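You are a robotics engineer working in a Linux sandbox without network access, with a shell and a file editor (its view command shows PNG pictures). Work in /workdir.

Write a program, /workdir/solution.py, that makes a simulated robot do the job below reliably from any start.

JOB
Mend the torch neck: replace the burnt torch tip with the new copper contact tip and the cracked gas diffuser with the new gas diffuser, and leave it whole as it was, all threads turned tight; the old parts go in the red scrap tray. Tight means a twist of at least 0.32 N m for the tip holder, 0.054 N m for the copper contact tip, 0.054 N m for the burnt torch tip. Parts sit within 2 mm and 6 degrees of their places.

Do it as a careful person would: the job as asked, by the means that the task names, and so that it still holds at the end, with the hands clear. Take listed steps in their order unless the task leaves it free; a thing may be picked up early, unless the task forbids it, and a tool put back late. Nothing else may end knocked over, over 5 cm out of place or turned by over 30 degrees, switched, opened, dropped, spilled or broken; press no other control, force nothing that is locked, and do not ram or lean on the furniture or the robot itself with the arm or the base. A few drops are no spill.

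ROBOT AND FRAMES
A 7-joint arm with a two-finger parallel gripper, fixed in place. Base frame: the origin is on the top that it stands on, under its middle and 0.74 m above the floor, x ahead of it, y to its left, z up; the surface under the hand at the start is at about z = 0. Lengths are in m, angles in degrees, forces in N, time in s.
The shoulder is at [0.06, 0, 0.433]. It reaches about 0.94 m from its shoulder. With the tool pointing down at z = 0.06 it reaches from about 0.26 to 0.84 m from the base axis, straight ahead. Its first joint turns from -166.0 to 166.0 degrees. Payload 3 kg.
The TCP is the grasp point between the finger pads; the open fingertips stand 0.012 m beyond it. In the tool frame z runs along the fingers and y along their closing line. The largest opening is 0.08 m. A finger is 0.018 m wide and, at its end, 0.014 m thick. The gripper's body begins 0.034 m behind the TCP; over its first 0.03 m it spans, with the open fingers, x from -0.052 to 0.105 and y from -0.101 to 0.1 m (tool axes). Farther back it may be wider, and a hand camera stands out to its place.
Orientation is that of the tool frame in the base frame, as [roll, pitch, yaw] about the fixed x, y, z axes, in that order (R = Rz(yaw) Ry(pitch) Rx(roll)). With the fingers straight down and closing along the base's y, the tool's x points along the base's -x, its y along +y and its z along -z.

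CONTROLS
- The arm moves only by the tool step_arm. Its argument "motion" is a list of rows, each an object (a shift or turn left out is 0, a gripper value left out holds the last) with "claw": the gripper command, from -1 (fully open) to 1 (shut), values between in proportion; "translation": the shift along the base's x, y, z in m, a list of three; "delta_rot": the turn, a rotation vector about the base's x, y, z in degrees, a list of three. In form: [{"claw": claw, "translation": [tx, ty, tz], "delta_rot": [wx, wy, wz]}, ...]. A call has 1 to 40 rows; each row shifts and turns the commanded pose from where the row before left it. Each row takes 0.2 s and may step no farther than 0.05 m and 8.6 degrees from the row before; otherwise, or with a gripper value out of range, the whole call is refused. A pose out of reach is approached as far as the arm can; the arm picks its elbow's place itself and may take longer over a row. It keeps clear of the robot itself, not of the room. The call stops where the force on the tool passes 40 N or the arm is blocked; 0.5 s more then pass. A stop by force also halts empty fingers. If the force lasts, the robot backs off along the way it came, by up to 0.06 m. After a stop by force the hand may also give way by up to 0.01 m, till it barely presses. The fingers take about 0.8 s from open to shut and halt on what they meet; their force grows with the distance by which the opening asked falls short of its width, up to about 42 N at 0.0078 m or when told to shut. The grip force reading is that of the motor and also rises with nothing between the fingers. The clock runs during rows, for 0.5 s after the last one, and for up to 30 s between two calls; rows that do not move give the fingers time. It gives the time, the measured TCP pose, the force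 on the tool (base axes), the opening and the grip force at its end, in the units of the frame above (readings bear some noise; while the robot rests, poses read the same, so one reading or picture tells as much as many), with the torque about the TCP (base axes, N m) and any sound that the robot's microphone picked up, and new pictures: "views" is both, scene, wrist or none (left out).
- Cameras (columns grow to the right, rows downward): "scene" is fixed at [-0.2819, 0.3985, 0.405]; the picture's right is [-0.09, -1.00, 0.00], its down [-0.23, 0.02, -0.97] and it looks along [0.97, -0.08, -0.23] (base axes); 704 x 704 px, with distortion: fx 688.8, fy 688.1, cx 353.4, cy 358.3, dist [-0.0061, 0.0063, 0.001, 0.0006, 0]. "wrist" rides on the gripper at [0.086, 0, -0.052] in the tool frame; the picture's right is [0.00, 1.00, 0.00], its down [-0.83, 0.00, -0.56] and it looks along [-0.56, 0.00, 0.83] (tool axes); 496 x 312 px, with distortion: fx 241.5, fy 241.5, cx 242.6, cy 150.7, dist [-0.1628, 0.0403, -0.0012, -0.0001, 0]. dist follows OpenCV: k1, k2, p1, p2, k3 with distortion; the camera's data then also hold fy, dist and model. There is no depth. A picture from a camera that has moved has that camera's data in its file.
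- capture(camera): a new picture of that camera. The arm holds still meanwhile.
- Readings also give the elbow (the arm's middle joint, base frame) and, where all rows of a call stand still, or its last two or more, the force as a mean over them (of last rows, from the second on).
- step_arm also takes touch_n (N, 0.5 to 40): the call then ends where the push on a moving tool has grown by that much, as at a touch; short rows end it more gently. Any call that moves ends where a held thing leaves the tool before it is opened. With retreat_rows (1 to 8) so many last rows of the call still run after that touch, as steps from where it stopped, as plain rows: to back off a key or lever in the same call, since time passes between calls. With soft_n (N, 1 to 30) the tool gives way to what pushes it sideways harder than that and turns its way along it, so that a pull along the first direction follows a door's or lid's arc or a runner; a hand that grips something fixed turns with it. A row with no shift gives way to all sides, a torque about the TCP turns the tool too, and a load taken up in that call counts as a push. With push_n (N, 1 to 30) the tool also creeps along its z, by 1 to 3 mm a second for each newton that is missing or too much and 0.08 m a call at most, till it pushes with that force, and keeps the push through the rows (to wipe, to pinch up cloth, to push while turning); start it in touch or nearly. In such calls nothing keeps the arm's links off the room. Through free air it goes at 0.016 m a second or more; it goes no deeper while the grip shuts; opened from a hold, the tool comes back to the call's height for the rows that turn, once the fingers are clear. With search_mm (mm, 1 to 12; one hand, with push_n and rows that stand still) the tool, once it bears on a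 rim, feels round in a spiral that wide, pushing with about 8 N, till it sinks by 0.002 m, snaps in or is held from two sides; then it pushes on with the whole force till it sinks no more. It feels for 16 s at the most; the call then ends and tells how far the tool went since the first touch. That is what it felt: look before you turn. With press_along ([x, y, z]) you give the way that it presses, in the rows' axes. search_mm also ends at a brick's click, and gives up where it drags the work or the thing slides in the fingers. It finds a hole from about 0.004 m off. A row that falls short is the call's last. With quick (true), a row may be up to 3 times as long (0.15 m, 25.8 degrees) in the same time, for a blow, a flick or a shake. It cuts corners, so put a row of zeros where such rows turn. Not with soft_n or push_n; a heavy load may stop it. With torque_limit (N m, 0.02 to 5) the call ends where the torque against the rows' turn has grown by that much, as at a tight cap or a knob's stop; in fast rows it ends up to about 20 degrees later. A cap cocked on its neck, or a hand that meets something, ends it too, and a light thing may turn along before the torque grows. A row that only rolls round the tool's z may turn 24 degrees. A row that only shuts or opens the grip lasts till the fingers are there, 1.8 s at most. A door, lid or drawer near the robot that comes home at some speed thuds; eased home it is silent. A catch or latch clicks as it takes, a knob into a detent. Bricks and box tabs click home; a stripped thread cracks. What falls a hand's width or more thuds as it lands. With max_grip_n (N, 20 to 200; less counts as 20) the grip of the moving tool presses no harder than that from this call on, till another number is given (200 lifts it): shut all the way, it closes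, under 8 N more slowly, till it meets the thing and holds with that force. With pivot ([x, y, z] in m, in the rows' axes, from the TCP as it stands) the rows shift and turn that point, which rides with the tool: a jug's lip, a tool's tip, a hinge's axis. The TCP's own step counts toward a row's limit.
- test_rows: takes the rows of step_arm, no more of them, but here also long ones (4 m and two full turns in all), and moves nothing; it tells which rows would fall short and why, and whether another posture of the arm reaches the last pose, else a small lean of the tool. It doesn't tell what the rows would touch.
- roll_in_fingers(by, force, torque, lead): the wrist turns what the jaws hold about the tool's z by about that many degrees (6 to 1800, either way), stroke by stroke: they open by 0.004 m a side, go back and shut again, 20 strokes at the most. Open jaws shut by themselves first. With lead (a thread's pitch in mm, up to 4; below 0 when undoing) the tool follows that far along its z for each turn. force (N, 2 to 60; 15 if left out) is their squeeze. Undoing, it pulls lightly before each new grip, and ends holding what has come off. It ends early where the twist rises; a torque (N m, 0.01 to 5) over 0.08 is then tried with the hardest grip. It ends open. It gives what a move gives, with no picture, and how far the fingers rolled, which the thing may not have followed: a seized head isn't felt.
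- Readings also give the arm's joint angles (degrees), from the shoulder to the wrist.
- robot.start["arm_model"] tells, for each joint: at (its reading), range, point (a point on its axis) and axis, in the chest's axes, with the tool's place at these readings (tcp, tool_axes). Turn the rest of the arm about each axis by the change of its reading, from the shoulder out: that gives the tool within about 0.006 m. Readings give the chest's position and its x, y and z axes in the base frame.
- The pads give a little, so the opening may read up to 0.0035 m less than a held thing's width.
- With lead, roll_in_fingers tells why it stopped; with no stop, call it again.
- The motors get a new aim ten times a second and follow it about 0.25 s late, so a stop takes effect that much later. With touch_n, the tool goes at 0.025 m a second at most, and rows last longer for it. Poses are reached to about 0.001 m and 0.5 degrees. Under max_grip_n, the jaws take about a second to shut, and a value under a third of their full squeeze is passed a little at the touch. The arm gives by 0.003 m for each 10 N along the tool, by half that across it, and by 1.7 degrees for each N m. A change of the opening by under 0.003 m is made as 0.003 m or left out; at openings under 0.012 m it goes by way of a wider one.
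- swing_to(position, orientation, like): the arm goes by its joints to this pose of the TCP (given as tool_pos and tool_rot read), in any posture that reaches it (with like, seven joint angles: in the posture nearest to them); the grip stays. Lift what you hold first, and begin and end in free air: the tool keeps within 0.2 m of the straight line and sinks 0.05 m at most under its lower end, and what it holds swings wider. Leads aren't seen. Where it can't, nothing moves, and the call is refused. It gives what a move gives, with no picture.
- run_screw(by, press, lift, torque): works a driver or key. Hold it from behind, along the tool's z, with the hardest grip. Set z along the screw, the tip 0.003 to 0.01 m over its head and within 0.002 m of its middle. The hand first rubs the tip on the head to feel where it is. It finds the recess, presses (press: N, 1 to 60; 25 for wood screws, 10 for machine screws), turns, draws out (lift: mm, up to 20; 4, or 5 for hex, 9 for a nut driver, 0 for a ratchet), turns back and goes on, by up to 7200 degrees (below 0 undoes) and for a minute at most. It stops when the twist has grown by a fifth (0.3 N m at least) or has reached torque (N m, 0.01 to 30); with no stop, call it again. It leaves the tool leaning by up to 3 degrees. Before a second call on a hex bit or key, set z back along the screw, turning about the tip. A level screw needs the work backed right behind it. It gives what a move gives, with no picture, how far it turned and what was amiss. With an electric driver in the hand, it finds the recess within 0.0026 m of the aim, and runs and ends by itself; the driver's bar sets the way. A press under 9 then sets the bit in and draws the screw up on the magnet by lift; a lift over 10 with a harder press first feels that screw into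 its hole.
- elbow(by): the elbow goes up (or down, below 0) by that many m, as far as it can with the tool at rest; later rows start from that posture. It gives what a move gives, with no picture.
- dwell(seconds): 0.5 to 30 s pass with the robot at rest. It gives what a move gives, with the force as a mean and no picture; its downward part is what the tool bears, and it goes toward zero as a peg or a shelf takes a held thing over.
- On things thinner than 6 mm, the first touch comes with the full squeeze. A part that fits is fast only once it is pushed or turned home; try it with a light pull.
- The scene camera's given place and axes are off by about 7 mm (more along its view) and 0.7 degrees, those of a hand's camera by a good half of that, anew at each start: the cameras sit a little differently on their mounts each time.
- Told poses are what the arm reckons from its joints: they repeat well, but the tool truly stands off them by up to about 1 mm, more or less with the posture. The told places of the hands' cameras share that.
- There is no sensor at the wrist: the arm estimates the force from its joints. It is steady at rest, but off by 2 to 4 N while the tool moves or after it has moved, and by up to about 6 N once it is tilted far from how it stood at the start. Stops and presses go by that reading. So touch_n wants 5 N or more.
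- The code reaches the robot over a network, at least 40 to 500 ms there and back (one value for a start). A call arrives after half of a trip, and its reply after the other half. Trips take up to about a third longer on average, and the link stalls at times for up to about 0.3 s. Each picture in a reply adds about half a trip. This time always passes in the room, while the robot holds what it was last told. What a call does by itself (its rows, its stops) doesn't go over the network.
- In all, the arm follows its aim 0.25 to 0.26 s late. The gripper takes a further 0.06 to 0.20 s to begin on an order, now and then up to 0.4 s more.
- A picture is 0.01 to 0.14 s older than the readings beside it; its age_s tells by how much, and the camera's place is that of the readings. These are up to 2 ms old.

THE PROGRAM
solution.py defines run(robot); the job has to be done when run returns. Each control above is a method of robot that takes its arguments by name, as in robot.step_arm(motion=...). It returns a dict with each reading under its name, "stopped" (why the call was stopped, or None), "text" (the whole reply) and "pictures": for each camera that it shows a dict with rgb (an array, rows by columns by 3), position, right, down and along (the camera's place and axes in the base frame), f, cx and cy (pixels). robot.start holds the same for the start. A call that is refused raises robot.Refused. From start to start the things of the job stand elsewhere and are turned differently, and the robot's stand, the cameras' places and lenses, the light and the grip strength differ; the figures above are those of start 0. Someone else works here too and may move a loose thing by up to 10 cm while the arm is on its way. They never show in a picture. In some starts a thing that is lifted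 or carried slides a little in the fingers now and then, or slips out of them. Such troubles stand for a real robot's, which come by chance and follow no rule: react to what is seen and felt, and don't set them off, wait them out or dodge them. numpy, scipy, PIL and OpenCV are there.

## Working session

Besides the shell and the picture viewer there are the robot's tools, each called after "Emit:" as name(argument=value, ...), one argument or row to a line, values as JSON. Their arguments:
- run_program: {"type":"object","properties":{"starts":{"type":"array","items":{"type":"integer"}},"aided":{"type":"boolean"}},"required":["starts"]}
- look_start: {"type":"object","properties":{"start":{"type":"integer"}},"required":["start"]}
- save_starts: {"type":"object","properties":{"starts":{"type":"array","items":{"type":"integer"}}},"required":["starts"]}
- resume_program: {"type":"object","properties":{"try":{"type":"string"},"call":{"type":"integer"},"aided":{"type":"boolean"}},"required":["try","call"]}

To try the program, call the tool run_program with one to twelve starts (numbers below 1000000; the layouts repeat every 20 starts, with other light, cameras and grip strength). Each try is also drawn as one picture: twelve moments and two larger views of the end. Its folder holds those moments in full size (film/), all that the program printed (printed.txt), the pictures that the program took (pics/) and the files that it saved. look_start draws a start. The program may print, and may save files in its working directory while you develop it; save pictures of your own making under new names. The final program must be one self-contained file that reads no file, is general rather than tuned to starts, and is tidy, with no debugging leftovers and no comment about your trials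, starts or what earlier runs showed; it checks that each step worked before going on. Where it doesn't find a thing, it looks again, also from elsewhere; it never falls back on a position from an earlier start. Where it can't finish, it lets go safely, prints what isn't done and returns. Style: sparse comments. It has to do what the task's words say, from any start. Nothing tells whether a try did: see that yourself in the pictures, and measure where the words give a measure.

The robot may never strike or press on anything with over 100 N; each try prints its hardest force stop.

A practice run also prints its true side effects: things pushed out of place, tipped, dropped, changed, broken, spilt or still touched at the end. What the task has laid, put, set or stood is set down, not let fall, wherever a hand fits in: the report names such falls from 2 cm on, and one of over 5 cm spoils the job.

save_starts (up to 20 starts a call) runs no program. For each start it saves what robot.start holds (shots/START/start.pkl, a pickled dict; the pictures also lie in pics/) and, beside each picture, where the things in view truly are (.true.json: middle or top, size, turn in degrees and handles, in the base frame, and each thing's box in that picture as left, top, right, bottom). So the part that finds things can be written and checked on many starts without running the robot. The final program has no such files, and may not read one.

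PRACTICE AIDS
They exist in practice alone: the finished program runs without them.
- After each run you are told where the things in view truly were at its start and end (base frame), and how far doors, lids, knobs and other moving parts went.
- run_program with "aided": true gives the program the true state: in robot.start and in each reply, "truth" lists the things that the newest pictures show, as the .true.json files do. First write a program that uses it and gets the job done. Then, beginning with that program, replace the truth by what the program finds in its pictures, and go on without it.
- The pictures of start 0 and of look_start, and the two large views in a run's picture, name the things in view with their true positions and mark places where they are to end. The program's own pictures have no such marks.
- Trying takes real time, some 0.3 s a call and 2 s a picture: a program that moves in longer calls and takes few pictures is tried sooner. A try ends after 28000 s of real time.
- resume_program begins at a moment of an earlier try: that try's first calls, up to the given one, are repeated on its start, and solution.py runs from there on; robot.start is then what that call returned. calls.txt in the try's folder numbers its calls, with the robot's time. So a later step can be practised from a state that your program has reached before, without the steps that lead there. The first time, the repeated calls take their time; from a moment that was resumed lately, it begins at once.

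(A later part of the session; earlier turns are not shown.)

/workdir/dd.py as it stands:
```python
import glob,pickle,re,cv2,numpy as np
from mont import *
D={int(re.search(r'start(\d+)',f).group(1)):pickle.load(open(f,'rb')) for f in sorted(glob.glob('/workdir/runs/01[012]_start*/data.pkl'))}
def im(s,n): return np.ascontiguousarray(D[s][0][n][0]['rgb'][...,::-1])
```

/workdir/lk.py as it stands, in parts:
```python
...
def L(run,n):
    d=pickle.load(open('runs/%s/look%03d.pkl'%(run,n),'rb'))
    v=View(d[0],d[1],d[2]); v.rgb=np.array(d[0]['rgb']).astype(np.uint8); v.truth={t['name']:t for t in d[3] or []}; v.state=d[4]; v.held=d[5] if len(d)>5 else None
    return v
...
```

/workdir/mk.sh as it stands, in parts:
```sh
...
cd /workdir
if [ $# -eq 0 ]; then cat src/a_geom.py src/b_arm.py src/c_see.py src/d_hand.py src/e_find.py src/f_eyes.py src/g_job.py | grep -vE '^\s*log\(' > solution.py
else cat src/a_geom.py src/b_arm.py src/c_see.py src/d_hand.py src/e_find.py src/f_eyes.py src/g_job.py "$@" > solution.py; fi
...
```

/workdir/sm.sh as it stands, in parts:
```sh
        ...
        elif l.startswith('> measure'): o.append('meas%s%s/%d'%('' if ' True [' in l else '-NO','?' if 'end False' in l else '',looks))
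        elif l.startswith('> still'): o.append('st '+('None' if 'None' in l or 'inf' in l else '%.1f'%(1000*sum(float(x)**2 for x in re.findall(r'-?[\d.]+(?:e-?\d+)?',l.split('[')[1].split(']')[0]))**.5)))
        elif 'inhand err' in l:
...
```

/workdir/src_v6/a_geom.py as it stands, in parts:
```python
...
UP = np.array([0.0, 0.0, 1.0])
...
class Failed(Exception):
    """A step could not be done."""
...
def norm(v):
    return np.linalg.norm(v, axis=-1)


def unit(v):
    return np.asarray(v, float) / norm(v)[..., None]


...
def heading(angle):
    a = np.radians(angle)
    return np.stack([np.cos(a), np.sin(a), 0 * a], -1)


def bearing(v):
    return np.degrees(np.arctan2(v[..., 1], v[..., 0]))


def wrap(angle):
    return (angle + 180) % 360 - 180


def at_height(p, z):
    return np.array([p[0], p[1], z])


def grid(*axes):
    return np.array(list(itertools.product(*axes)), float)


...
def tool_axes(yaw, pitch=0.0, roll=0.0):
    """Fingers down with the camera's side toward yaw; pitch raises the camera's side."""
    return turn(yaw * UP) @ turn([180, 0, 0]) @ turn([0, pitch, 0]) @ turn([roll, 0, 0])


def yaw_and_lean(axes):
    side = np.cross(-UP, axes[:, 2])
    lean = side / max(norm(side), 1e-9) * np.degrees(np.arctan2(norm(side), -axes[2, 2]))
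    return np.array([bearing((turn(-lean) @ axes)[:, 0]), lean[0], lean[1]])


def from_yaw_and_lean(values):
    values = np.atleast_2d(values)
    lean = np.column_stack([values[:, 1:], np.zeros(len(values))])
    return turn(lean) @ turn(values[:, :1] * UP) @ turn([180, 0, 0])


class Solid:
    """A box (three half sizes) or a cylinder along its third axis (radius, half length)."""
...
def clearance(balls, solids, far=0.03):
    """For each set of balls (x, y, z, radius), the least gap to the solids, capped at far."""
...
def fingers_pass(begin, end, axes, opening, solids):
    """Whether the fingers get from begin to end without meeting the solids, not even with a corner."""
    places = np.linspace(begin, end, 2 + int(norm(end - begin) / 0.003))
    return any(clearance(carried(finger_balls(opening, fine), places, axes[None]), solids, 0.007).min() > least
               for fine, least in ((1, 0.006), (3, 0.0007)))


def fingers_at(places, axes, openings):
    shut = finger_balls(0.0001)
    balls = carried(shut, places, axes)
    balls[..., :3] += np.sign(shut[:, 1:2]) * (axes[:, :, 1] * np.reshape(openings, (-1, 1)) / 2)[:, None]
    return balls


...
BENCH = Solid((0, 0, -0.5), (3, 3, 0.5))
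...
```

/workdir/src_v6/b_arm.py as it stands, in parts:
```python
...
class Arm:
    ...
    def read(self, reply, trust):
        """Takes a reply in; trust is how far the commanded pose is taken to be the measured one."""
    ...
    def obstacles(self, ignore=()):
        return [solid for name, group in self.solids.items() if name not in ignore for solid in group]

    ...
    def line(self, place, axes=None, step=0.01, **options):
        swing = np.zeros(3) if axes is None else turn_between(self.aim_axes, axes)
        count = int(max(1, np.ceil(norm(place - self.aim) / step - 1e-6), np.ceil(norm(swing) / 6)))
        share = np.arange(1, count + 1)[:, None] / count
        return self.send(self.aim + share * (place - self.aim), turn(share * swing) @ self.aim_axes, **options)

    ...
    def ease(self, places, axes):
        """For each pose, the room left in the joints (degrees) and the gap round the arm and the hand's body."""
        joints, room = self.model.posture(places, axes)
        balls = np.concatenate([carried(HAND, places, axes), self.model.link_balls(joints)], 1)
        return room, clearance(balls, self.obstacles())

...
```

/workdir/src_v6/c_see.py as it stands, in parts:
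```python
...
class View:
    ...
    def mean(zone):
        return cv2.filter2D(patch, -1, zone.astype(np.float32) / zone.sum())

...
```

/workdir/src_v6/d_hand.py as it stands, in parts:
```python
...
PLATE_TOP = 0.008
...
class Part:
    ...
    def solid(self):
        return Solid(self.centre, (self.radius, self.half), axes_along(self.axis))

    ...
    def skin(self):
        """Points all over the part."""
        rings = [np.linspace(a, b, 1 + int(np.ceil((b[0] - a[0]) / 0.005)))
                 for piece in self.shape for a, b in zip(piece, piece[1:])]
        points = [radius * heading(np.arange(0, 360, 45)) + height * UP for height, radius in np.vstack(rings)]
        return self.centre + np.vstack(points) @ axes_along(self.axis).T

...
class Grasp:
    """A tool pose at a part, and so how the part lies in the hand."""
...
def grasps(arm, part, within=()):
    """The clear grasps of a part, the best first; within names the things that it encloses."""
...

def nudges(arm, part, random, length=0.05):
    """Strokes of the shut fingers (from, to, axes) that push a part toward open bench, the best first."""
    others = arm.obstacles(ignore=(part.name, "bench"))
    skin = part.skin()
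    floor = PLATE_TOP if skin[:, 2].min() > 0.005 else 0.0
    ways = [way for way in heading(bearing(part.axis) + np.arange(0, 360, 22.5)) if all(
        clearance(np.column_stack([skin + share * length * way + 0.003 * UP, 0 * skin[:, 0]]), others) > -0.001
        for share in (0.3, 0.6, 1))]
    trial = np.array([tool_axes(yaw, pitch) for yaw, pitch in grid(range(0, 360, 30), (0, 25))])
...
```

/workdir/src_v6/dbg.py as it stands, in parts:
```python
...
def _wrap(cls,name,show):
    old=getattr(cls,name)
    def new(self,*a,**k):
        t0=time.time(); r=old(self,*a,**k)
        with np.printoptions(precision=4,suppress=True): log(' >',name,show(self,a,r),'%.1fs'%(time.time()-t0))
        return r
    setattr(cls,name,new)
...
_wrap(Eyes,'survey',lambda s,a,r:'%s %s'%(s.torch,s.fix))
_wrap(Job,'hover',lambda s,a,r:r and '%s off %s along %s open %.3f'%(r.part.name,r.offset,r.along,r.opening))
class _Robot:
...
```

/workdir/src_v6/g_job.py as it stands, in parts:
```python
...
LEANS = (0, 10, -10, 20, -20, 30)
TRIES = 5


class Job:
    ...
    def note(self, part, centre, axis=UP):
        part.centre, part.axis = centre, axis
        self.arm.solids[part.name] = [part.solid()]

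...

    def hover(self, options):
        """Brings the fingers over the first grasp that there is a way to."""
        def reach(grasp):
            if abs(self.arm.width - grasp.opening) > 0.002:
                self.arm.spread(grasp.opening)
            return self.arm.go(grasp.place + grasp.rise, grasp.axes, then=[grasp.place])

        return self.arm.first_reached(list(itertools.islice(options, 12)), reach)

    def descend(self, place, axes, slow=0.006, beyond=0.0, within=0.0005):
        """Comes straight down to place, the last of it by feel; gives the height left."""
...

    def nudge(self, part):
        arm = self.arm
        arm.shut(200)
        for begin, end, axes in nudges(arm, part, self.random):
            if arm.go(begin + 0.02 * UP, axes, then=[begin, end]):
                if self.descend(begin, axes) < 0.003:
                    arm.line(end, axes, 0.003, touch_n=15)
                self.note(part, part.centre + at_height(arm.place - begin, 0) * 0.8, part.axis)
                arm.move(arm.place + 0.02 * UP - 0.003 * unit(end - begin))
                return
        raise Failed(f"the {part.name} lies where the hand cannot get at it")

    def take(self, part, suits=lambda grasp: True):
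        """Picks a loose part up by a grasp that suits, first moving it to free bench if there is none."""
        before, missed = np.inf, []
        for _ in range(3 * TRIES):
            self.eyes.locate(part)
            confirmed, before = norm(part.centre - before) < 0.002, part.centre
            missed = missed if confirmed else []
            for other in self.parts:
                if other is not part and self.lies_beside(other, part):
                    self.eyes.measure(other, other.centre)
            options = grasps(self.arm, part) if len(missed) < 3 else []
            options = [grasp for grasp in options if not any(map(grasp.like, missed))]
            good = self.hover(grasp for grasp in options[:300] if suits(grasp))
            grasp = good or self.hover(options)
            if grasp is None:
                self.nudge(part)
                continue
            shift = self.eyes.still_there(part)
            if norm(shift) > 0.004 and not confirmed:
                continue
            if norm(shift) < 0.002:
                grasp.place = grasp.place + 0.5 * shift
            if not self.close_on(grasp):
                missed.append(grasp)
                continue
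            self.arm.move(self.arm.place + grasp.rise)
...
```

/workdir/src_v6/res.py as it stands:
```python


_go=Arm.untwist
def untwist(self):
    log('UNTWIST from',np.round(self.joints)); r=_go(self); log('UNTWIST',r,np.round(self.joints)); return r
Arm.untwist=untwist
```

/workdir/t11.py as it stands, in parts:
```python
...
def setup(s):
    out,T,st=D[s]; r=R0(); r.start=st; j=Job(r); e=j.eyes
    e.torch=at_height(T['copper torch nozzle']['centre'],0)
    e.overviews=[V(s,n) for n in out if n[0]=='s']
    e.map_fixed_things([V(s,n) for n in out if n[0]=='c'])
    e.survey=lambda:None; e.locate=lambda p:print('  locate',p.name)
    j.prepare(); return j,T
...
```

View /workdir/v/a.png

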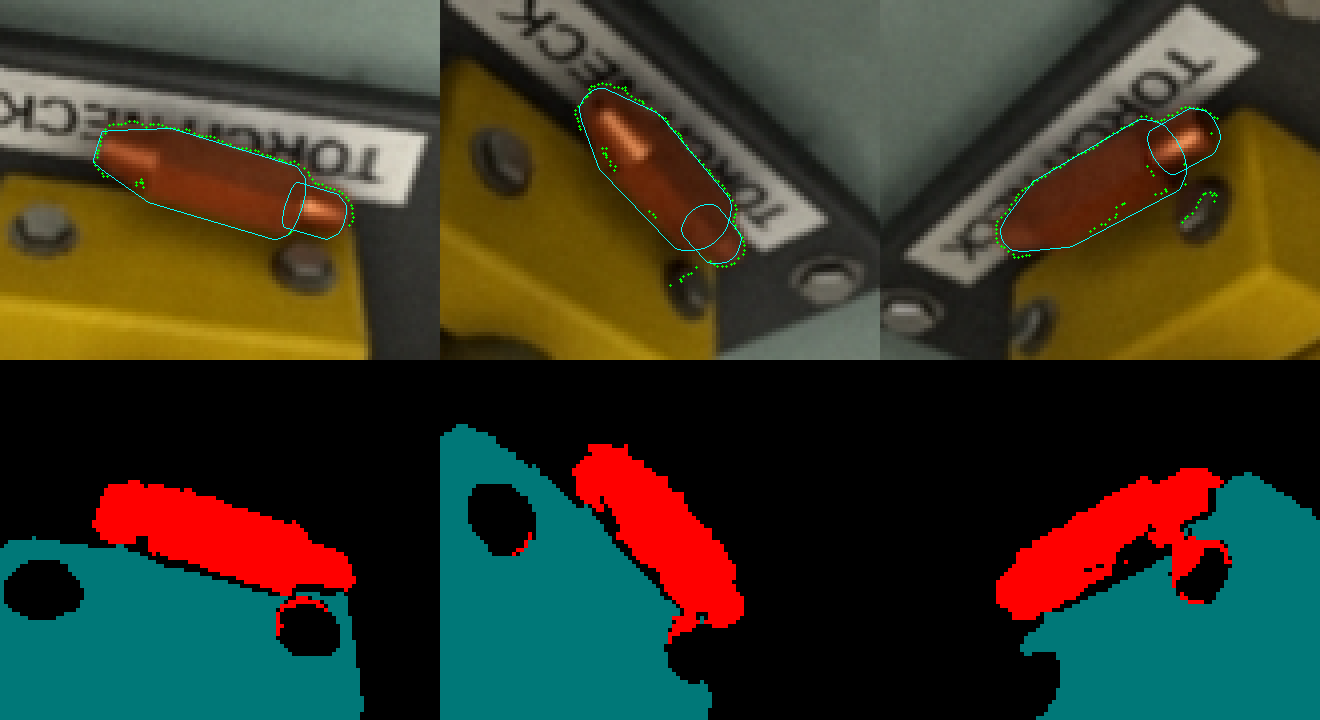

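```bash
cd /workdir && cat > t37.py <<'E'
from t11 import *
import time
run,lay='045_start518',18
j,T=setup(lay); p=j.new_tip
v=L(run,25); j.arm.solids={k:[Solid(*s) for s in x] for k,x in v.state[1].items()}; j.eyes.torch=v.state[0]
print(list(j.arm.solids))
for dy in (0,0.0005,0.001,0.002):
    j.note(p,np.array([0.6043,0.1257+dy,0.0137]),unit([-0.9856,0.1692,0]))
    others=j.arm.obstacles(ignore=(p.name,'bench')); skin=p.skin()
    ways=[round(wrap(bearing(way))) for way in heading(bearing(p.axis)+np.arange(0,360,22.5)) if all(clearance(np.column_stack([skin+share*0.05*way+0.003*UP,0*skin[:,0]]),others)>-0.001 for share in (0.3,0.6,1))]
    t0=time.time(); G=grasps(j.arm,p); t1=time.time()
    N=list(itertools.islice(nudges(j.arm,p,np.random.default_rng(0)),3))
    print(dy,len(G),'ways',ways,len(N),'%.1f %.1f'%(t1-t0,time.time()-t1))
    for x in G[:2]: print('  ',x.place,yaw_and_lean(x.axes),x.opening,x.along)
    for b,e,a in N[:2]: print('  n',b,e,yaw_and_lean(a))
E
python t37.py; for d in runs/*_start*; do n=${d##*start}; [ $((n%20)) -eq 18 ] && [ -f $d/log.txt ] && { echo -n "$d: "; ./sm.sh $d | tail -1 | sed 's/.*#fit_tip//; s/#fit_noz.*//' | cut -c1-120; }; done | tail -12
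```

```text
['bench', 'pedestal', 'rack', 'leaflet', 'leaflet foot', 'stand', 'tray', 'wall', 'neck', 'new tip', 'nozzle', 'burnt tip', 'cracked diffuser', 'new diffuser']
0 0 ways [170, 13, 35, 58, 80, 103, 125, 148] 1 2.2 63.2
  n [0.5607 0.1372 0.0255] [0.6095 0.1482 0.0255] [-31.1301 -14.769  -33.2452]
0.0005 0 ways [170, 13, 35, 58, 80, 103, 125, 148] 3 1.9 32.8
  n [0.5604 0.138  0.0247] [0.6092 0.149  0.0247] [-26.0717 -18.3194 -41.5338]
  n [0.5606 0.1373 0.0256] [0.6094 0.1484 0.0256] [-35.4402 -17.0782 -32.7105]
0.001 0 ways [170, -10, 13, 35, 58, 80, 103, 125, 148] 3 2.0 35.7
  n [0.5595 0.1373 0.0247] [0.6083 0.1484 0.0247] [-41.3412 -25.0106 -29.6379]
  n [0.5605 0.138  0.0247] [0.6093 0.149  0.0247] [-30.754  -20.5512 -36.8396]
0.002 0 ways [170, -10, 13, 35, 58, 80, 103, 125, 148] 3 1.9 32.4
  n [0.5592 0.1383 0.0245] [0.608  0.1494 0.0245] [-28.2603 -18.2845 -34.2623]
  n [0.5648 0.1392 0.0246] [0.6136 0.1502 0.0246] [-125.4498  -31.4189   22.878 ]
runs/020_start18:  meas?/6 !nudge>shut.143 meas?/3 !nudge>shut.159 meas?/3 !nudge>shut.179 meas?/3 st 1.2 meas?/3 st 1.3 meas/3 st 0.5 m -
runs/025_start58:  meas?/3 !nudge>shut.146 !leant.151 !leant.152 meas?/3 st 2.4 SLIDE TIP [18.6, 3.6, -10.4] **AGAIN there was no clear wa
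runs/027_start38:  meas?/3 !nudge>shut.132 meas?/4 !nudge>shut.156 !leant.158 !leant.159 meas?/3 !nudge>shut.179 meas?/3 st 0.6 SLIDE TIP 
runs/027_start58:  meas?/3 !nudge>shut.162 meas?/3 !nudge>shut.179 meas/3 st 0.1 m 4.0 t 6.2 **AGAIN the new tip did not go onto the torch
runs/027_start78:  meas?/3 !nudge>shut.149 meas?/3 st 0.1 meas/3 st 0.7 m 0.9 a 0.9 900 544T 2T f 0.7 
runs/029_start98:  meas?/3 !nudge>shut.135 meas?/3 !nudge>shut.152 meas/3 st 0.4 m 0.3 a 0.3 900 542T 20T f 0.4 
runs/045_start518:  meas?/1 !nudge>shut.138 **STOP Traceback (most recent call last):
```

```bash
cd /workdir && python - <<'E'
p='src/d_hand.py'; s=open(p).read()
new='''def nudges(arm, part, random, length):
    """Strokes (from, to, axes, opening) that push a part toward open bench with the shut fingers or with one
    of the open ones, the best first."""
    others = arm.obstacles(ignore=(part.name, "bench"))
    skin = part.skin()
    floor = PLATE_TOP if skin[:, 2].min() > 0.005 else 0.0
    ways = [way for way in heading(bearing(part.axis) + np.arange(0, 360, 22.5)) if all(
        clearance(np.column_stack([skin + share * length * way + 0.003 * UP, 0 * skin[:, 0]]), others) > -0.001
        for share in (0.3, 0.6, 1))]
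    trial = np.array([tool_axes(yaw, pitch) for yaw, pitch in grid(range(0, 360, 30), (0, 25))])
    both = grid(np.linspace(-0.009, 0.009, 7), np.linspace(-0.014, 0.014, 9), (0, 0.004, 0.008, 0.012))
    finger_ends = np.array([both] + [both * [1, 0.5, 1] + [0, y, 0] for y in (-0.047, 0.047)])

    def openness(way):
        room, gaps = arm.ease(np.tile(at_height(part.centre + length * way, 0.02), (len(trial), 1)), trial)
        return np.clip(np.minimum(room / 500, gaps), -0.06, 0.02).mean()

    def strokes(way, values):
        """Values are the hand's yaw and lean, its shift across the way, and which of the finger ends pushes."""
        axes, side, which = from_yaw_and_lean(values[:, :3]), np.cross(UP, way), values[:, 4].astype(int)
        ends, openings = finger_ends[which] @ np.swapaxes(axes, 1, 2), 0.08 * (which > 0)
        heights = floor + 0.0015 - ends[..., 2].min(1)
        above = ends[..., 2] + heights[:, None] - part.centre[2]
        lowest = np.take_along_axis(ends @ side, above.argmin(1)[:, None], 1)[:, 0]
        rear = skin[skin @ way < (skin @ way).min() + 0.012].mean(0)
        miss = np.hypot(ends @ side + (values[:, 3] - lowest)[:, None], above).min(1)
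        front = np.where(above < part.radius + 0.002, ends @ way, -0.07).max(1)
        begins = (np.outer((skin @ way).min() - 0.003 - front, way) + np.outer(heights, UP)
                  + np.outer(rear @ side + values[:, 3] - lowest, side))
        margins = [0.012 - 4 * miss, clearance(fingers_at(begins, axes, openings), [part.solid(), BENCH]) + 0.004]
        for shift in (0.015 * UP, 0 * UP, 0.5 * length * way, length * way):
            room, gaps = arm.ease(begins + shift, axes)
            fingers = clearance(fingers_at(begins + shift, axes, openings), others)
            margins += [np.maximum(room, -99) / 1000, gaps, 3 * fingers + 0.001]
        return begins, axes, openings, np.min(margins, 0)

    def best(values, margins):
        return np.argsort(norm(values[:, 1:3]) / 50000 - margins)

    for way in sorted(ways, key=openness, reverse=True)[:8]:
        values = random.uniform((0, -45, -45, -0.012, 0), (360, 45, 45, 0.012, 3), (900, 5))
        for shrink in (1, 0.6, 0.35, 0.2):
            values = values[best(values, strokes(way, values)[3])[:15]]
            scatter = shrink * random.normal(0, (15, 7, 7, 0.003, 0), (150, 5))
            values = np.vstack([values, np.repeat(values, 10, 0) + scatter])
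        begins, axes, openings, margins = strokes(way, values)
        clear = (i for i in best(values, margins)[:60:3] if margins[i] > 0.003 and all(
            fingers_pass(begins[i], begins[i] + move, axes[i], openings[i], others)
            for move in (0.02 * UP, length * way)))
        for i in itertools.islice(clear, 3):
            yield begins[i], begins[i] + length * way, axes[i], openings[i]
'''
s=s[:s.index('def nudges(')]+new
open(p,'w').write(s)
E
cat > t37.py <<'E'
from t11 import *
import time
dy,length=float(sys.argv[1]),float(sys.argv[2])
run,lay='045_start518',18
j,T=setup(lay); p=j.new_tip
v=L(run,25); j.arm.solids={k:[Solid(*s) for s in x] for k,x in v.state[1].items()}; j.eyes.torch=v.state[0]
j.note(p,np.array([0.6043,0.1257+dy,0.0137]),unit([-0.9856,0.1692,0]))
t1=time.time(); N=list(nudges(j.arm,p,np.random.default_rng(0),length)); o='%s %s: %d %.1fs\n'%(dy,length,len(N),time.time()-t1)
for b,e,a,w in N[::3]: o+='   way %.0f %s open %s gap %s\n'%(wrap(bearing(e-b)),np.round(yaw_and_lean(a)),w,j.arm.ease(np.array([b,e]),np.array([a,a]))[1])
print(o,end='')
E
nproc; for a in "0 0.05" "0 0.03" "-0.0005 0.05" "0.001 0.05"; do OMP_NUM_THREADS=1 python t37.py $a & done; wait
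```

```text
2
0.0 0.03: 8 128.6s
   way 13 [-77. -16.   1.] open 0.08 gap [0.02   0.0087]
   way 170 [-159.   -4.   17.] open 0.08 gap [0.0099 0.0058]
   way 148 [-167.    0.   15.] open 0.08 gap [0.0129 0.0039]
0.001 0.05: 6 128.8s
   way 13 [-69. -28.  14.] open 0.08 gap [0.0068 0.0159]
   way -10 [-98. -16.   1.] open 0.08 gap [0.0049 0.0162]
-0.0005 0.05: 6 130.6s
   way 13 [-81. -15. -20.] open 0.08 gap [0.0068 0.0135]
   way 170 [-108.  -24.  -22.] open 0.08 gap [0.012  0.0155]
0.0 0.05: 6 131.8s
   way 13 [-105.  -20.   13.] open 0.08 gap [0.011  0.0056]
   way 170 [-162.   -9.   37.] open 0.0 gap [0.0072 0.0076]
```

```bash
cd /workdir && python - <<'E'
p='src/d_hand.py'; s=open(p).read()
s=s.replace('''    """Strokes (from, to, axes, opening) that push a part toward open bench with the shut fingers or with one
    of the open ones, the best first."""''','''    """Shifts that bring a part toward open bench, the best first; each with the tool poses from which the shut
    fingers, or one of the open ones, can push it so."""''')
s=s[:s.index("        clear = (i for i in best(values, margins)")]+'''        poses = [Grasp(part, begins[i], axes[i], openings[i]) for i in best(values, margins)[:60:5]
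                 if margins[i] > 0.003]
        yield length * way, [pose for pose in poses if all(
            fingers_pass(pose.place, pose.place + move, pose.axes, pose.opening, others)
            for move in (pose.rise, length * way))]
'''
open(p,'w').write(s)
p='src/g_job.py'; s=open(p).read()
s=s.replace('''    def hover(self, options):
        """Brings the fingers over the first grasp that there is a way to."""''','''    def hover(self, options, onward=0.0):
        """Brings the fingers over the first grasp that there is a way to, and a way onward from."""''')
s=s.replace("grasp.axes, then=[grasp.place])","grasp.axes, then=[grasp.place, grasp.place + onward])")
old=s[s.index("    def nudge(self, part):"):s.index("    def take(self, part")]
s=s.replace(old,'''    def nudge(self, part, length):
        """Pushes a part toward open bench; False if there is no stroke for that."""
        arm = self.arm
        for shift, poses in nudges(arm, part, self.random, length):
            pose = self.hover(poses, shift)
            if pose:
                if self.descend(pose.place, pose.axes) < 0.003:
                    arm.line(pose.place + shift, pose.axes, 0.003, touch_n=15)
                self.note(part, part.centre + at_height(arm.place - pose.place, 0) * 0.8, part.axis)
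                arm.move(arm.place + 0.02 * UP - 0.003 * unit(shift))
                return True
        return False

''')
s=s.replace("        before, missed = np.inf, []\n","        before, missed, stuck = np.inf, [], 0\n")
s=s.replace('''                self.nudge(part)
                continue
''','''                stuck = 0 if self.nudge(part, STROKES[stuck]) else stuck + 1
                if stuck == len(STROKES):
                    raise Failed(f"the {part.name} lies where the hand cannot get at it")
                continue
''')
s=s.replace("TRIES = 5\n","STROKES = (0.05, 0.03, 0.018)\nTRIES = 5\n")
open(p,'w').write(s)
p='src/dbg.py'; s=open(p).read()
s=s.replace("_wrap(Job,'hover'","_wrap(Job,'nudge',lambda s,a,r:'%s %s'%(a[1],r))\n_wrap(Job,'hover'")
open(p,'w').write(s)
p='sm.sh'; s=open(p).read()
s=s.replace("        elif l.startswith('> still')","        elif l.startswith('> nudge'): o.append('NUDGE '+' '.join(w[2:4]))\n        elif l.startswith('> still')")
open(p,'w').write(s)
E
./mk.sh src/dbg.py src/res.py; grep -n "put_down" runs/045_start516/log.txt | head -8 | cut -c1-170; grep -n -E "otip|scrap tray" runs/045_start516/log.txt | tail -9 | cut -c1-120
```

```text
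65:  .44 set_aside>put_down>descend t 71.6 [0.0195, 0.52, 0.0639] [180, 0, -90] F [-0.3, 0.1, -1.3] w 0.027
67:  .45 set_aside>put_down>descend t 75.4 [0.0193, 0.5201, 0.0518] [-180, 0, -90] F [0.0, -0.3, -0.3] w 0.027 stopped in row 16: TOUCH
97:  .63 g_to_tray>put_down>descend t 217.7 [0.1898, 0.767, 0.0425] [180, 0, -90] F [1.5, 1.0, -1.2] w 0.0109
99:  .64 g_to_tray>put_down>descend t 221.8 [0.1898, 0.7678, 0.0294] [180, 0, -90] F [-0.7, -0.8, -0.8] w 0.0109 stopped in row 17: TOUCH
129:  .84 g_to_tray>put_down>descend t 259.9 [0.1586, 0.7852, 0.0348] [-170, -3, 5] F [-0.4, 1.0, -1.8] w 0.0195
131:  .85 g_to_tray>put_down>descend t 264.4 [0.1586, 0.7857, 0.0208] [-170, -3, 5] F [0.1, -0.7, -2.0] w 0.0195 stopped in row 19: TOUCH
93:     TRUE otip [0.189, 0.765, 0.069] yaw 88.0 tilt 0 inhand err [ 1.  -0.3 -0. ]
94:     TRUE otip [0.19, 0.765, 0.07] yaw 88.0 tilt 0
98:     TRUE otip [0.19, 0.766, 0.036] yaw 88.0 tilt 0 inhand err [ 1.  -0.2 -0.5]
100:     TRUE otip [0.19, 0.767, 0.023] yaw 88.0 tilt 0 inhand err [ 0.8 -0.2 -0.6]
101:     TRUE red scrap tray [0.19, 0.811, 0.015] yaw -90.0 tilt 0
103:     TRUE otip [0.19, 0.766, 0.023] yaw 87.0 tilt 0
134:     TRUE otip [0.181, 0.753, 0.01] yaw 145.0 tilt 90
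136:     TRUE red scrap tray [0.191, 0.806, 0.015] yaw -90.0 tilt 0
139:     TRUE red scrap tray [0.19, 0.805, 0.015] yaw -90.0 tilt 0
```

Emit:
run_program(
  starts=[518,538,558,578,598,618],
  aided=true,
)

```text
start 518: the program ran to its end; ended at 794 s after 278 calls; force stops 0; side effects: none; picture: runs/046_start518/film.png
truly, at the start (base frame, m): new gas diffuser middle [0.512, 0.219, 0.01], turned -11.0 degrees; copper contact tip middle [0.606, 0.127, 0.014], turned 171.0 degrees; copper torch nozzle middle [0.6, 0.1, 0.101], turned 180.0 degrees; scrap top [0.81, 0.11, 0.004], turned 180.0 degrees; torch leaflet middle [0.619, -0.171, 0.133], turned -176.0 degrees
truly, at the end (base frame, m): copper contact tip middle [0.6, 0.1, 0.119], turned 103.0 degrees; copper torch nozzle middle [0.6, 0.1, 0.101], turned -81.0 degrees; burnt torch tip middle [0.785, 0.089, 0.023], turned -130.0 degrees; cracked gas diffuser middle [0.785, 0.139, 0.014], turned 148.0 degrees; scrap top [0.81, 0.11, 0.004], turned -180.0 degrees; torch leaflet middle [0.619, -0.171, 0.133], turned -176.0 degrees; red scrap tray middle [0.81, 0.11, 0.015], turned -180.0 degrees
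The torch neck is mended.

start 538: the program ran to its end; ended at 952 s after 282 calls; force stops 0; side effects: none; picture: runs/046_start538/film.png
truly, at the start (base frame, m): new gas diffuser middle [0.512, 0.219, 0.01], turned -11.0 degrees; copper contact tip middle [0.606, 0.127, 0.014], turned 171.0 degrees; copper torch nozzle middle [0.6, 0.1, 0.101], turned 180.0 degrees; scrap top [0.81, 0.11, 0.004], turned 180.0 degrees
truly, at the end (base frame, m): copper contact tip middle [0.6, 0.1, 0.119], turned 107.0 degrees; copper torch nozzle middle [0.601, 0.1, 0.101], turned -80.0 degrees; burnt torch tip middle [0.788, 0.089, 0.023], turned -129.0 degrees; cracked gas diffuser middle [0.788, 0.139, 0.014], turned 150.0 degrees; scrap top [0.81, 0.11, 0.004], turned -180.0 degrees; torch leaflet middle [0.619, -0.171, 0.133], turned -176.0 degrees; red scrap tray middle [0.81, 0.11, 0.015], turned -180.0 degrees
Trying again: the new tip did not go onto the torch.
The torch neck is mended.

start 558: the program ran to its end; ended at 828 s after 264 calls; force stops 0; side effects: none; picture: runs/046_start558/film.png
truly, at the start (base frame, m): new gas diffuser middle [0.512, 0.219, 0.01], turned -11.0 degrees; copper contact tip middle [0.606, 0.127, 0.014], turned 171.0 degrees; copper torch nozzle middle [0.6, 0.1, 0.101], turned 180.0 degrees; scrap top [0.81, 0.11, 0.004], turned 180.0 degrees; torch leaflet middle [0.619, -0.171, 0.133], turned -176.0 degrees
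truly, at the end (base frame, m): copper contact tip middle [0.6, 0.1, 0.119], turned 108.0 degrees; copper torch nozzle middle [0.601, 0.1, 0.101], turned -74.0 degrees; burnt torch tip middle [0.788, 0.088, 0.023], turned -130.0 degrees; cracked gas diffuser middle [0.787, 0.139, 0.014], turned 148.0 degrees; scrap top [0.811, 0.11, 0.004], turned -180.0 degrees; torch leaflet middle [0.619, -0.171, 0.133], turned -176.0 degrees; red scrap tray middle [0.811, 0.11, 0.015], turned -180.0 degrees
The torch neck is mended.

start 578: the program ran to its end; ended at 819 s after 255 calls; force stops 0; side effects: none; picture: runs/046_start578/film.png
truly, at the start (base frame, m): new gas diffuser middle [0.512, 0.219, 0.01], turned -11.0 degrees; copper contact tip middle [0.606, 0.127, 0.014], turned 171.0 degrees; copper torch nozzle middle [0.6, 0.1, 0.101], turned 180.0 degrees; scrap top [0.81, 0.11, 0.004], turned 180.0 degrees; torch leaflet middle [0.619, -0.171, 0.133], turned -176.0 degrees
truly, at the end (base frame, m): copper contact tip middle [0.6, 0.1, 0.119], turned 103.0 degrees; copper torch nozzle middle [0.6, 0.1, 0.101], turned -77.0 degrees; burnt torch tip middle [0.788, 0.089, 0.023], turned -130.0 degrees; cracked gas diffuser middle [0.788, 0.139, 0.014], turned 148.0 degrees; scrap top [0.811, 0.11, 0.004], turned -180.0 degrees; torch leaflet middle [0.619, -0.171, 0.133], turned -176.0 degrees; red scrap tray middle [0.811, 0.11, 0.015], turned -180.0 degrees
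The torch neck is mended.

start 598: the program ran to its end; ended at 885 s after 263 calls; force stops 0; side effects: none; picture: runs/046_start598/film.png
truly, at the start (base frame, m): new gas diffuser middle [0.512, 0.219, 0.01], turned -11.0 degrees; copper contact tip middle [0.606, 0.127, 0.014], turned 171.0 degrees; copper torch nozzle middle [0.6, 0.1, 0.101], turned 180.0 degrees; scrap top [0.81, 0.11, 0.004], turned 180.0 degrees
truly, at the end (base frame, m): copper contact tip middle [0.6, 0.1, 0.119], turned 168.0 degrees; copper torch nozzle middle [0.601, 0.1, 0.101], turned -79.0 degrees; burnt torch tip middle [0.786, 0.088, 0.023], turned -129.0 degrees; cracked gas diffuser middle [0.786, 0.139, 0.014], turned 150.0 degrees; scrap top [0.811, 0.11, 0.004], turned -180.0 degrees; torch leaflet middle [0.619, -0.171, 0.133], turned -176.0 degrees; red scrap tray middle [0.811, 0.11, 0.015], turned -180.0 degrees
The torch neck is mended.

start 618: the program ran to its end; ended at 867 s after 260 calls; force stops 0; side effects: none; picture: runs/046_start618/film.png
truly, at the start (base frame, m): new gas diffuser middle [0.512, 0.219, 0.01], turned -11.0 degrees; copper contact tip middle [0.606, 0.127, 0.014], turned 171.0 degrees; copper torch nozzle middle [0.6, 0.1, 0.101], turned 180.0 degrees; scrap top [0.81, 0.11, 0.004], turned 180.0 degrees
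truly, at the end (base frame, m): copper contact tip middle [0.6, 0.1, 0.119], turned 100.0 degrees; copper torch nozzle middle [0.601, 0.1, 0.101], turned -79.0 degrees; burnt torch tip middle [0.786, 0.087, 0.023], turned -129.0 degrees; cracked gas diffuser middle [0.786, 0.139, 0.014], turned 148.0 degrees; scrap top [0.811, 0.11, 0.004], turned -180.0 degrees; torch leaflet middle [0.619, -0.171, 0.133], turned -176.0 degrees; red scrap tray middle [0.811, 0.11, 0.015], turned -180.0 degrees
The torch neck is mended.
```

```bash
cd /workdir && cp -r src src_v7; for d in runs/046_start*; do ./sm.sh $d | tail -1 | sed 's/.*#fit_tip//; s/#fit_noz.*//' | cut -c1-260; sed -n '/===== fit_tip/,$p' $d/log.txt | awk '/TRUE TIP/{t=$3$4$5" "$7} /> measure new tip/{print "      true",t,"meas",$6,$7,$8}' | head -4; done; sed -n 125,140p runs/045_start516/log.txt | cut -c1-150
```

```text
 meas?/1 NUDGE 0.05 True meas?/1 st 0.2 meas?/1 st 0.7 meas/1 st 0.6 m 0.5 a 0.5 900 518T 2T f 0.3 
      true  meas [0.6047 0.1254 0.0137]
      true [0.64,0.122,0.014] 69.0 meas [0.6387 0.1217 0.0137]
      true [0.539,0.279,0.006] 119.0 meas [0.5383 0.2782 0.0057]
      true [0.541,0.28,0.006] 120.0 meas [0.5396 0.2796 0.0057]
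 meas?/1 NUDGE 0.05 True meas/1 st 0.5 m 2.7 **AGAIN the new tip did not go onto the torch meas/1 st 0.6 m 0.4 a 0.5 900 530T 3T f 0.5 
      true  meas [0.6057 0.1272 0.0137]
      true [0.644,0.126,0.014] 63.0 meas [0.6437 0.127 0.0137]
      true [0.561,0.281,0.006] 115.0 meas [0.5606 0.2818 0.0057]
 meas?/1 NUDGE 0.05 True meas?/1 st 1.9 SLIDE TIP [15.0, 5.8, -8.9] meas/1 st 0.2 m 0.8 a 0.8 900 599T 2T f 0.8 
      true  meas [0.6059 0.1265 0.0137]
      true [0.629,0.125,0.014] 76.0 meas [0.6293 0.1246 0.0137]
      true [0.575,0.268,0.006] 60.0 meas [0.574 0.2675 0.0057]
 meas?/1 NUDGE 0.05 True meas/1 st 0.2 SLIDE TIP [-0.4, 3.2, -0.2] meas/1 st 0.4 m 0.4 a 0.5 900 503T 22T f 0.8 
      true  meas [0.6067 0.1262 0.0137]
      true [0.64,0.122,0.014] 20.0 meas [0.641 0.1222 0.0137]
      true [0.56,0.283,0.006] -61.0 meas [0.5608 0.2833 0.0057]
 meas?/1 NUDGE 0.05 True meas?/1 st 0.6 meas/1 st 0.8 m 0.9 a 0.9 900 536T 1T f 0.5 
      true  meas [0.6055 0.1277 0.0137]
      true [0.637,0.124,0.014] 57.0 meas [0.6365 0.1244 0.0137]
      true [0.541,0.28,0.006] -2.0 meas [0.5402 0.2813 0.0057]
 meas?/1 NUDGE 0.05 True meas?/1 st 0.4 SLIDE TIP [-0.4, -7.2, 0.1] meas/1 st 0.5 m 1.0 a 0.9 900 537T 0T f 0.8 
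      true  meas [0.6056 0.1266 0.0137]
      true [0.642,0.124,0.014] 57.0 meas [0.642 0.1231 0.0137]
      true [0.564,0.273,0.006] 27.0 meas [0.5637 0.273 0.0057]
  .82 reached><lambda>>go>travel t 257.7 [0.1588, 0.7863, 0.0679] [-170, -3, 4] F [0.8, 1.3, -2.3] w 0.0195
     TRUE odif [0.16, 0.786, 0.064] yaw -100.0 tilt 10
  look 17 [79, 73, 7, 58, -10, 39, -97]
tray 68444 0.9615 0.0
  .84 g_to_tray>put_down>descend t 259.9 [0.1586, 0.7852, 0.0348] [-170, -3, 5] F [-0.4, 1.0, -1.8] w 0.0195
     TRUE odif [0.16, 0.786, 0.031] yaw -100.0 tilt 10 inhand err [ 1.3 -0.  -0.1]
  .85 g_to_tray>put_down>descend t 264.4 [0.1586, 0.7857, 0.0208] [-170, -3, 5] F [0.1, -0.7, -2.0] w 0.0195 stopped in row 19: TOUCH
     TRUE odif [0.159, 0.786, 0.017] yaw -100.0 tilt 10 inhand err [ 0.2  0.4 -0.2]
  .86 own>release>let_go>open_to t 265.7 [0.1588, 0.786, 0.0219] [-171, -3, 5] F [0.3, 1.0, -0.5] w 0.0344
     TRUE otip [0.181, 0.753, 0.01] yaw 145.0 tilt 90
     TRUE odif [0.161, 0.785, 0.013] yaw -99.0 tilt 0
     TRUE red scrap tray [0.191, 0.806, 0.015] yaw -90.0 tilt 0
  .87 t_down>release>let_go>move t 267.1 [0.1586, 0.7855, 0.0545] [-171, -3, 5] F [0.3, -0.4, -1.1] w 0.0347
     TRUE odif [0.16, 0.785, 0.014] yaw -99.0 tilt 0
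     TRUE red scrap tray [0.19, 0.805, 0.015] yaw -90.0 tilt 0
  .88 reached><lambda>>go>travel t 269.7 [0.1544, 0.7987, 0.0961] [-180, -30, 20] F [-0.6, 1.9, -2.7] w 0.0347
```

Emit:
run_program(
  starts=[521,541,535,555,532,534,539,522,525,527,530,537],
  aided=true,
)

```text
start 521: the program ran to its end; ended at 772 s after 249 calls; force stops 0; side effects: none; picture: runs/047_start521/film.png
truly, at the start (base frame, m): new gas diffuser middle [0.751, -0.052, 0.01], turned -90.0 degrees; copper contact tip middle [0.647, 0.083, 0.014], turned -47.0 degrees; copper torch nozzle middle [0.6, 0.1, 0.101], turned 0.0 degrees; scrap top [0.39, 0.09, 0.004], turned 0.0 degrees; red scrap tray middle [0.39, 0.09, 0.015], turned 0.0 degrees
truly, at the end (base frame, m): copper contact tip middle [0.6, 0.1, 0.119], turned -44.0 degrees; copper torch nozzle middle [0.601, 0.1, 0.101], turned 50.0 degrees; burnt torch tip middle [0.365, 0.071, 0.023], turned 110.0 degrees; cracked gas diffuser middle [0.416, 0.111, 0.014], turned -20.0 degrees; scrap top [0.39, 0.09, 0.004], turned 0.0 degrees; red scrap tray middle [0.39, 0.09, 0.015], turned 0.0 degrees; torch leaflet middle [0.56, 0.388, 0.133], turned 0.0 degrees
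The torch neck is mended.

start 541: the program ran to its end; ended at 769 s after 237 calls; force stops 0; side effects: none; picture: runs/047_start541/film.png
truly, at the start (base frame, m): new gas diffuser middle [0.751, -0.052, 0.01], turned -89.0 degrees; copper contact tip middle [0.647, 0.084, 0.014], turned -47.0 degrees; copper torch nozzle middle [0.6, 0.1, 0.101], turned 0.0 degrees; burnt torch tip middle [0.6, 0.1, 0.119], turned 0.0 degrees; scrap top [0.39, 0.09, 0.004], turned 0.0 degrees; torch leaflet middle [0.56, 0.389, 0.133], turned 0.0 degrees; red scrap tray middle [0.39, 0.09, 0.015], turned 0.0 degrees
truly, at the end (base frame, m): copper contact tip middle [0.6, 0.1, 0.119], turned -73.0 degrees; copper torch nozzle middle [0.6, 0.1, 0.101], turned 49.0 degrees; burnt torch tip middle [0.364, 0.07, 0.023], turned 111.0 degrees; cracked gas diffuser middle [0.414, 0.111, 0.014], turned -20.0 degrees; scrap top [0.39, 0.09, 0.004], turned 0.0 degrees; red scrap tray middle [0.39, 0.09, 0.015], turned 0.0 degrees; torch leaflet middle [0.56, 0.389, 0.133], turned 0.0 degrees
The torch neck is mended.

start 535: the program ran to its end; ended at 734 s after 243 calls; force stops 0; side effects: none; picture: runs/047_start535/film.png
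truly, at the start (base frame, m): new gas diffuser middle [0.682, 0.202, 0.01], turned -35.0 degrees; copper contact tip middle [0.496, 0.186, 0.011], turned -139.0 degrees; copper torch nozzle middle [0.566, 0.212, 0.101], turned -135.0 degrees; scrap top [0.707, 0.368, 0.004], turned -135.0 degrees
truly, at the end (base frame, m): copper contact tip middle [0.566, 0.212, 0.119], turned 168.0 degrees; copper torch nozzle middle [0.566, 0.212, 0.101], turned -48.0 degrees; burnt torch tip middle [0.704, 0.337, 0.023], turned -35.0 degrees; cracked gas diffuser middle [0.711, 0.4, 0.014], turned -135.0 degrees; scrap top [0.708, 0.368, 0.004], turned -135.0 degrees; torch leaflet middle [0.798, 0.064, 0.133], turned -143.0 degrees; red scrap tray middle [0.708, 0.368, 0.015], turned -135.0 degrees
The torch neck is mended.

start 555: the program ran to its end; ended at 818 s after 286 calls; force stops 0; side effects: none; picture: runs/047_start555/film.png
truly, at the start (base frame, m): new gas diffuser middle [0.682, 0.202, 0.01], turned -35.0 degrees; copper contact tip middle [0.496, 0.186, 0.011], turned -139.0 degrees; copper torch nozzle middle [0.566, 0.212, 0.101], turned -135.0 degrees; scrap top [0.707, 0.368, 0.004], turned -135.0 degrees
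truly, at the end (base frame, m): copper contact tip middle [0.566, 0.212, 0.119], turned 97.0 degrees; copper torch nozzle middle [0.566, 0.212, 0.102], turned -57.0 degrees; burnt torch tip middle [0.705, 0.338, 0.023], turned -35.0 degrees; cracked gas diffuser middle [0.711, 0.402, 0.014], turned -136.0 degrees; scrap top [0.708, 0.368, 0.004], turned -135.0 degrees; torch leaflet middle [0.798, 0.064, 0.133], turned -143.0 degrees; red scrap tray middle [0.708, 0.368, 0.015], turned -135.0 degrees
The torch neck is mended.

start 532: the program ran to its end; ended at 784 s after 242 calls; force stops 0; side effects: none; picture: runs/047_start532/film.png
truly, at the start (base frame, m): new gas diffuser middle [0.656, 0.109, 0.01], turned -65.0 degrees; copper contact tip middle [0.622, 0.217, 0.006], turned 43.0 degrees; copper torch nozzle middle [0.55, 0.1, 0.101], turned 0.0 degrees; burnt torch tip middle [0.55, 0.1, 0.119], turned 0.0 degrees; scrap top [0.34, 0.09, 0.004], turned 0.0 degrees; red scrap tray middle [0.34, 0.09, 0.015], turned 0.0 degrees; torch leaflet middle [0.531, 0.358, 0.133], turned 2.0 degrees
truly, at the end (base frame, m): copper contact tip middle [0.55, 0.1, 0.119], turned -53.0 degrees; copper torch nozzle middle [0.55, 0.1, 0.101], turned 60.0 degrees; burnt torch tip middle [0.316, 0.069, 0.023], turned 110.0 degrees; cracked gas diffuser middle [0.364, 0.11, 0.014], turned -21.0 degrees; scrap top [0.34, 0.09, 0.004], turned 0.0 degrees; torch leaflet middle [0.531, 0.358, 0.133], turned 2.0 degrees; red scrap tray middle [0.34, 0.09, 0.015], turned 0.0 degrees
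The torch neck is mended.

start 534: the program ran to its end; ended at 763 s after 251 calls; force stops 0; side effects: none; picture: runs/047_start534/film.png
truly, at the start (base frame, m): new gas diffuser middle [0.832, 0.058, 0.01], turned -178.0 degrees; copper contact tip middle [0.624, 0.127, 0.006], turned -74.0 degrees; copper torch nozzle middle [0.55, 0.05, 0.101], turned 0.0 degrees; burnt torch tip middle [0.55, 0.05, 0.119], turned 0.0 degrees; scrap top [0.34, 0.04, 0.004], turned 0.0 degrees; red scrap tray middle [0.34, 0.04, 0.015], turned 0.0 degrees; torch leaflet middle [0.64, 0.324, 0.133], turned 9.0 degrees
truly, at the end (base frame, m): copper contact tip middle [0.55, 0.05, 0.119], turned -73.0 degrees; copper torch nozzle middle [0.551, 0.05, 0.101], turned 81.0 degrees; burnt torch tip middle [0.316, 0.021, 0.023], turned 121.0 degrees; cracked gas diffuser middle [0.365, 0.06, 0.014], turned -10.0 degrees; scrap top [0.34, 0.04, 0.004], turned 0.0 degrees; red scrap tray middle [0.34, 0.04, 0.015], turned 0.0 degrees; torch leaflet middle [0.64, 0.324, 0.133], turned 9.0 degrees
The new diffuser slipped from the fingers.
The torch neck is mended.

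start 539: the program ran to its end; ended at 790 s after 231 calls; force stops 0; side effects: none; picture: runs/047_start539/film.png
truly, at the start (base frame, m): new gas diffuser middle [0.65, 0.195, 0.01], turned -126.0 degrees; copper contact tip middle [0.599, 0.12, 0.006], turned -46.0 degrees; copper torch nozzle middle [0.5, 0.05, 0.101], turned 0.0 degrees; burnt torch tip middle [0.5, 0.05, 0.119], turned 0.0 degrees; scrap top [0.29, 0.04, 0.004], turned 0.0 degrees; red scrap tray middle [0.29, 0.04, 0.015], turned 0.0 degrees; torch leaflet middle [0.518, 0.352, 0.133], turned -6.0 degrees
truly, at the end (base frame, m): copper contact tip middle [0.5, 0.05, 0.119], turned -68.0 degrees; copper torch nozzle middle [0.5, 0.05, 0.101], turned 51.0 degrees; burnt torch tip middle [0.315, 0.058, 0.023], turned -59.0 degrees; cracked gas diffuser middle [0.334, 0.038, 0.014], turned 90.0 degrees; scrap top [0.29, 0.04, 0.004], turned 0.0 degrees; red scrap tray middle [0.29, 0.04, 0.015], turned 0.0 degrees; torch leaflet middle [0.518, 0.352, 0.133], turned -6.0 degrees
The torch neck is mended.

start 522: the program ran to its end; ended at 720 s after 227 calls; force stops 0; side effects: none; picture: runs/047_start522/film.png
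truly, at the start (base frame, m): new gas diffuser middle [0.43, 0.607, 0.01], turned -55.0 degrees; copper contact tip middle [0.502, 0.455, 0.006], turned 14.0 degrees; copper torch nozzle middle [0.353, 0.495, 0.101], turned 45.0 degrees; scrap top [0.212, 0.339, 0.004], turned 45.0 degrees; red scrap tray middle [0.212, 0.339, 0.015], turned 45.0 degrees; torch leaflet middle [0.113, 0.694, 0.133], turned 49.0 degrees
truly, at the end (base frame, m): copper contact tip middle [0.353, 0.495, 0.119], turned -32.0 degrees; copper torch nozzle middle [0.353, 0.495, 0.101], turned -151.0 degrees; burnt torch tip middle [0.208, 0.308, 0.023], turned 20.0 degrees; cracked gas diffuser middle [0.217, 0.37, 0.014], turned 55.0 degrees; scrap top [0.212, 0.339, 0.004], turned 45.0 degrees; red scrap tray middle [0.212, 0.339, 0.015], turned 45.0 degrees; torch leaflet middle [0.113, 0.694, 0.133], turned 49.0 degrees
The nozzle slipped from the fingers.
The torch neck is mended.

start 525: the program ran to its end; ended at 709 s after 231 calls; force stops 0; side effects: none; picture: runs/047_start525/film.png
truly, at the start (base frame, m): new gas diffuser middle [0.602, 0.168, 0.01], turned 14.0 degrees; copper contact tip middle [0.723, 0.327, 0.006], turned -103.0 degrees; copper torch nozzle middle [0.5, 0.2, 0.101], turned 0.0 degrees; scrap top [0.29, 0.19, 0.004], turned 0.0 degrees; torch leaflet middle [0.364, 0.435, 0.133], turned 10.0 degrees; red scrap tray middle [0.29, 0.19, 0.015], turned 0.0 degrees
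truly, at the end (base frame, m): copper contact tip middle [0.5, 0.2, 0.119], turned -66.0 degrees; copper torch nozzle middle [0.501, 0.2, 0.101], turned 60.0 degrees; burnt torch tip middle [0.263, 0.212, 0.023], turned 49.0 degrees; cracked gas diffuser middle [0.313, 0.211, 0.014], turned -20.0 degrees; scrap top [0.29, 0.19, 0.004], turned 0.0 degrees; torch leaflet middle [0.364, 0.435, 0.133], turned 10.0 degrees; red scrap tray middle [0.29, 0.19, 0.015], turned 0.0 degrees
The torch neck is mended.

start 527: the program ran to its end; ended at 764 s after 228 calls; force stops 0; side effects: none; picture: runs/047_start527/film.png
truly, at the start (base frame, m): new gas diffuser middle [0.746, 0.221, 0.01], turned 9.0 degrees; copper contact tip middle [0.44, 0.229, 0.006], turned 36.0 degrees; copper torch nozzle middle [0.6, 0.15, 0.101], turned 0.0 degrees; scrap top [0.39, 0.14, 0.004], turned 0.0 degrees; red scrap tray middle [0.39, 0.14, 0.015], turned 0.0 degrees
truly, at the end (base frame, m): copper contact tip middle [0.6, 0.15, 0.119], turned -68.0 degrees; copper torch nozzle middle [0.6, 0.15, 0.101], turned 50.0 degrees; burnt torch tip middle [0.365, 0.119, 0.023], turned 120.0 degrees; cracked gas diffuser middle [0.416, 0.159, 0.014], turned -10.0 degrees; scrap top [0.39, 0.14, 0.004], turned 0.0 degrees; red scrap tray middle [0.39, 0.14, 0.015], turned 0.0 degrees; torch leaflet middle [0.706, 0.408, 0.133], turned 7.0 degrees
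The torch neck is mended.

start 530: the program ran to its end; ended at 730 s after 219 calls; force stops 0; side effects: none; picture: runs/047_start530/film.png
truly, at the start (base frame, m): new gas diffuser middle [0.734, 0.131, 0.01], turned -143.0 degrees; copper contact tip middle [0.593, -0.122, 0.006], turned 114.0 degrees; copper torch nozzle middle [0.6, 0.05, 0.101], turned 0.0 degrees; scrap top [0.39, 0.04, 0.004], turned 0.0 degrees; red scrap tray middle [0.39, 0.04, 0.015], turned 0.0 degrees
truly, at the end (base frame, m): copper contact tip middle [0.6, 0.05, 0.119], turned -98.0 degrees; copper torch nozzle middle [0.601, 0.049, 0.101], turned 66.0 degrees; burnt torch tip middle [0.365, 0.021, 0.023], turned 100.0 degrees; cracked gas diffuser middle [0.415, 0.06, 0.014], turned -11.0 degrees; scrap top [0.39, 0.04, 0.004], turned 0.0 degrees; torch leaflet middle [0.605, 0.317, 0.133], turned -17.0 degrees; red scrap tray middle [0.39, 0.04, 0.015], turned 0.0 degrees
The torch neck is mended.

start 537: the program ran to its end; ended at 678 s after 216 calls; force stops 0; side effects: none; picture: runs/047_start537/film.png
truly, at the start (base frame, m): new gas diffuser middle [0.448, 0.029, 0.01], turned -25.0 degrees; copper contact tip middle [0.704, 0.214, 0.006], turned -131.0 degrees; copper torch nozzle middle [0.6, 0.2, 0.101], turned 0.0 degrees; scrap top [0.39, 0.19, 0.004], turned 0.0 degrees
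truly, at the end (base frame, m): copper contact tip middle [0.6, 0.2, 0.119], turned -73.0 degrees; copper torch nozzle middle [0.6, 0.2, 0.101], turned 44.0 degrees; burnt torch tip middle [0.365, 0.169, 0.023], turned -90.0 degrees; cracked gas diffuser middle [0.414, 0.21, 0.014], turned 10.0 degrees; torch leaflet middle [0.649, 0.46, 0.133], turned 19.0 degrees; red scrap tray middle [0.39, 0.19, 0.015], turned 0.0 degrees
The torch neck is mended.
```

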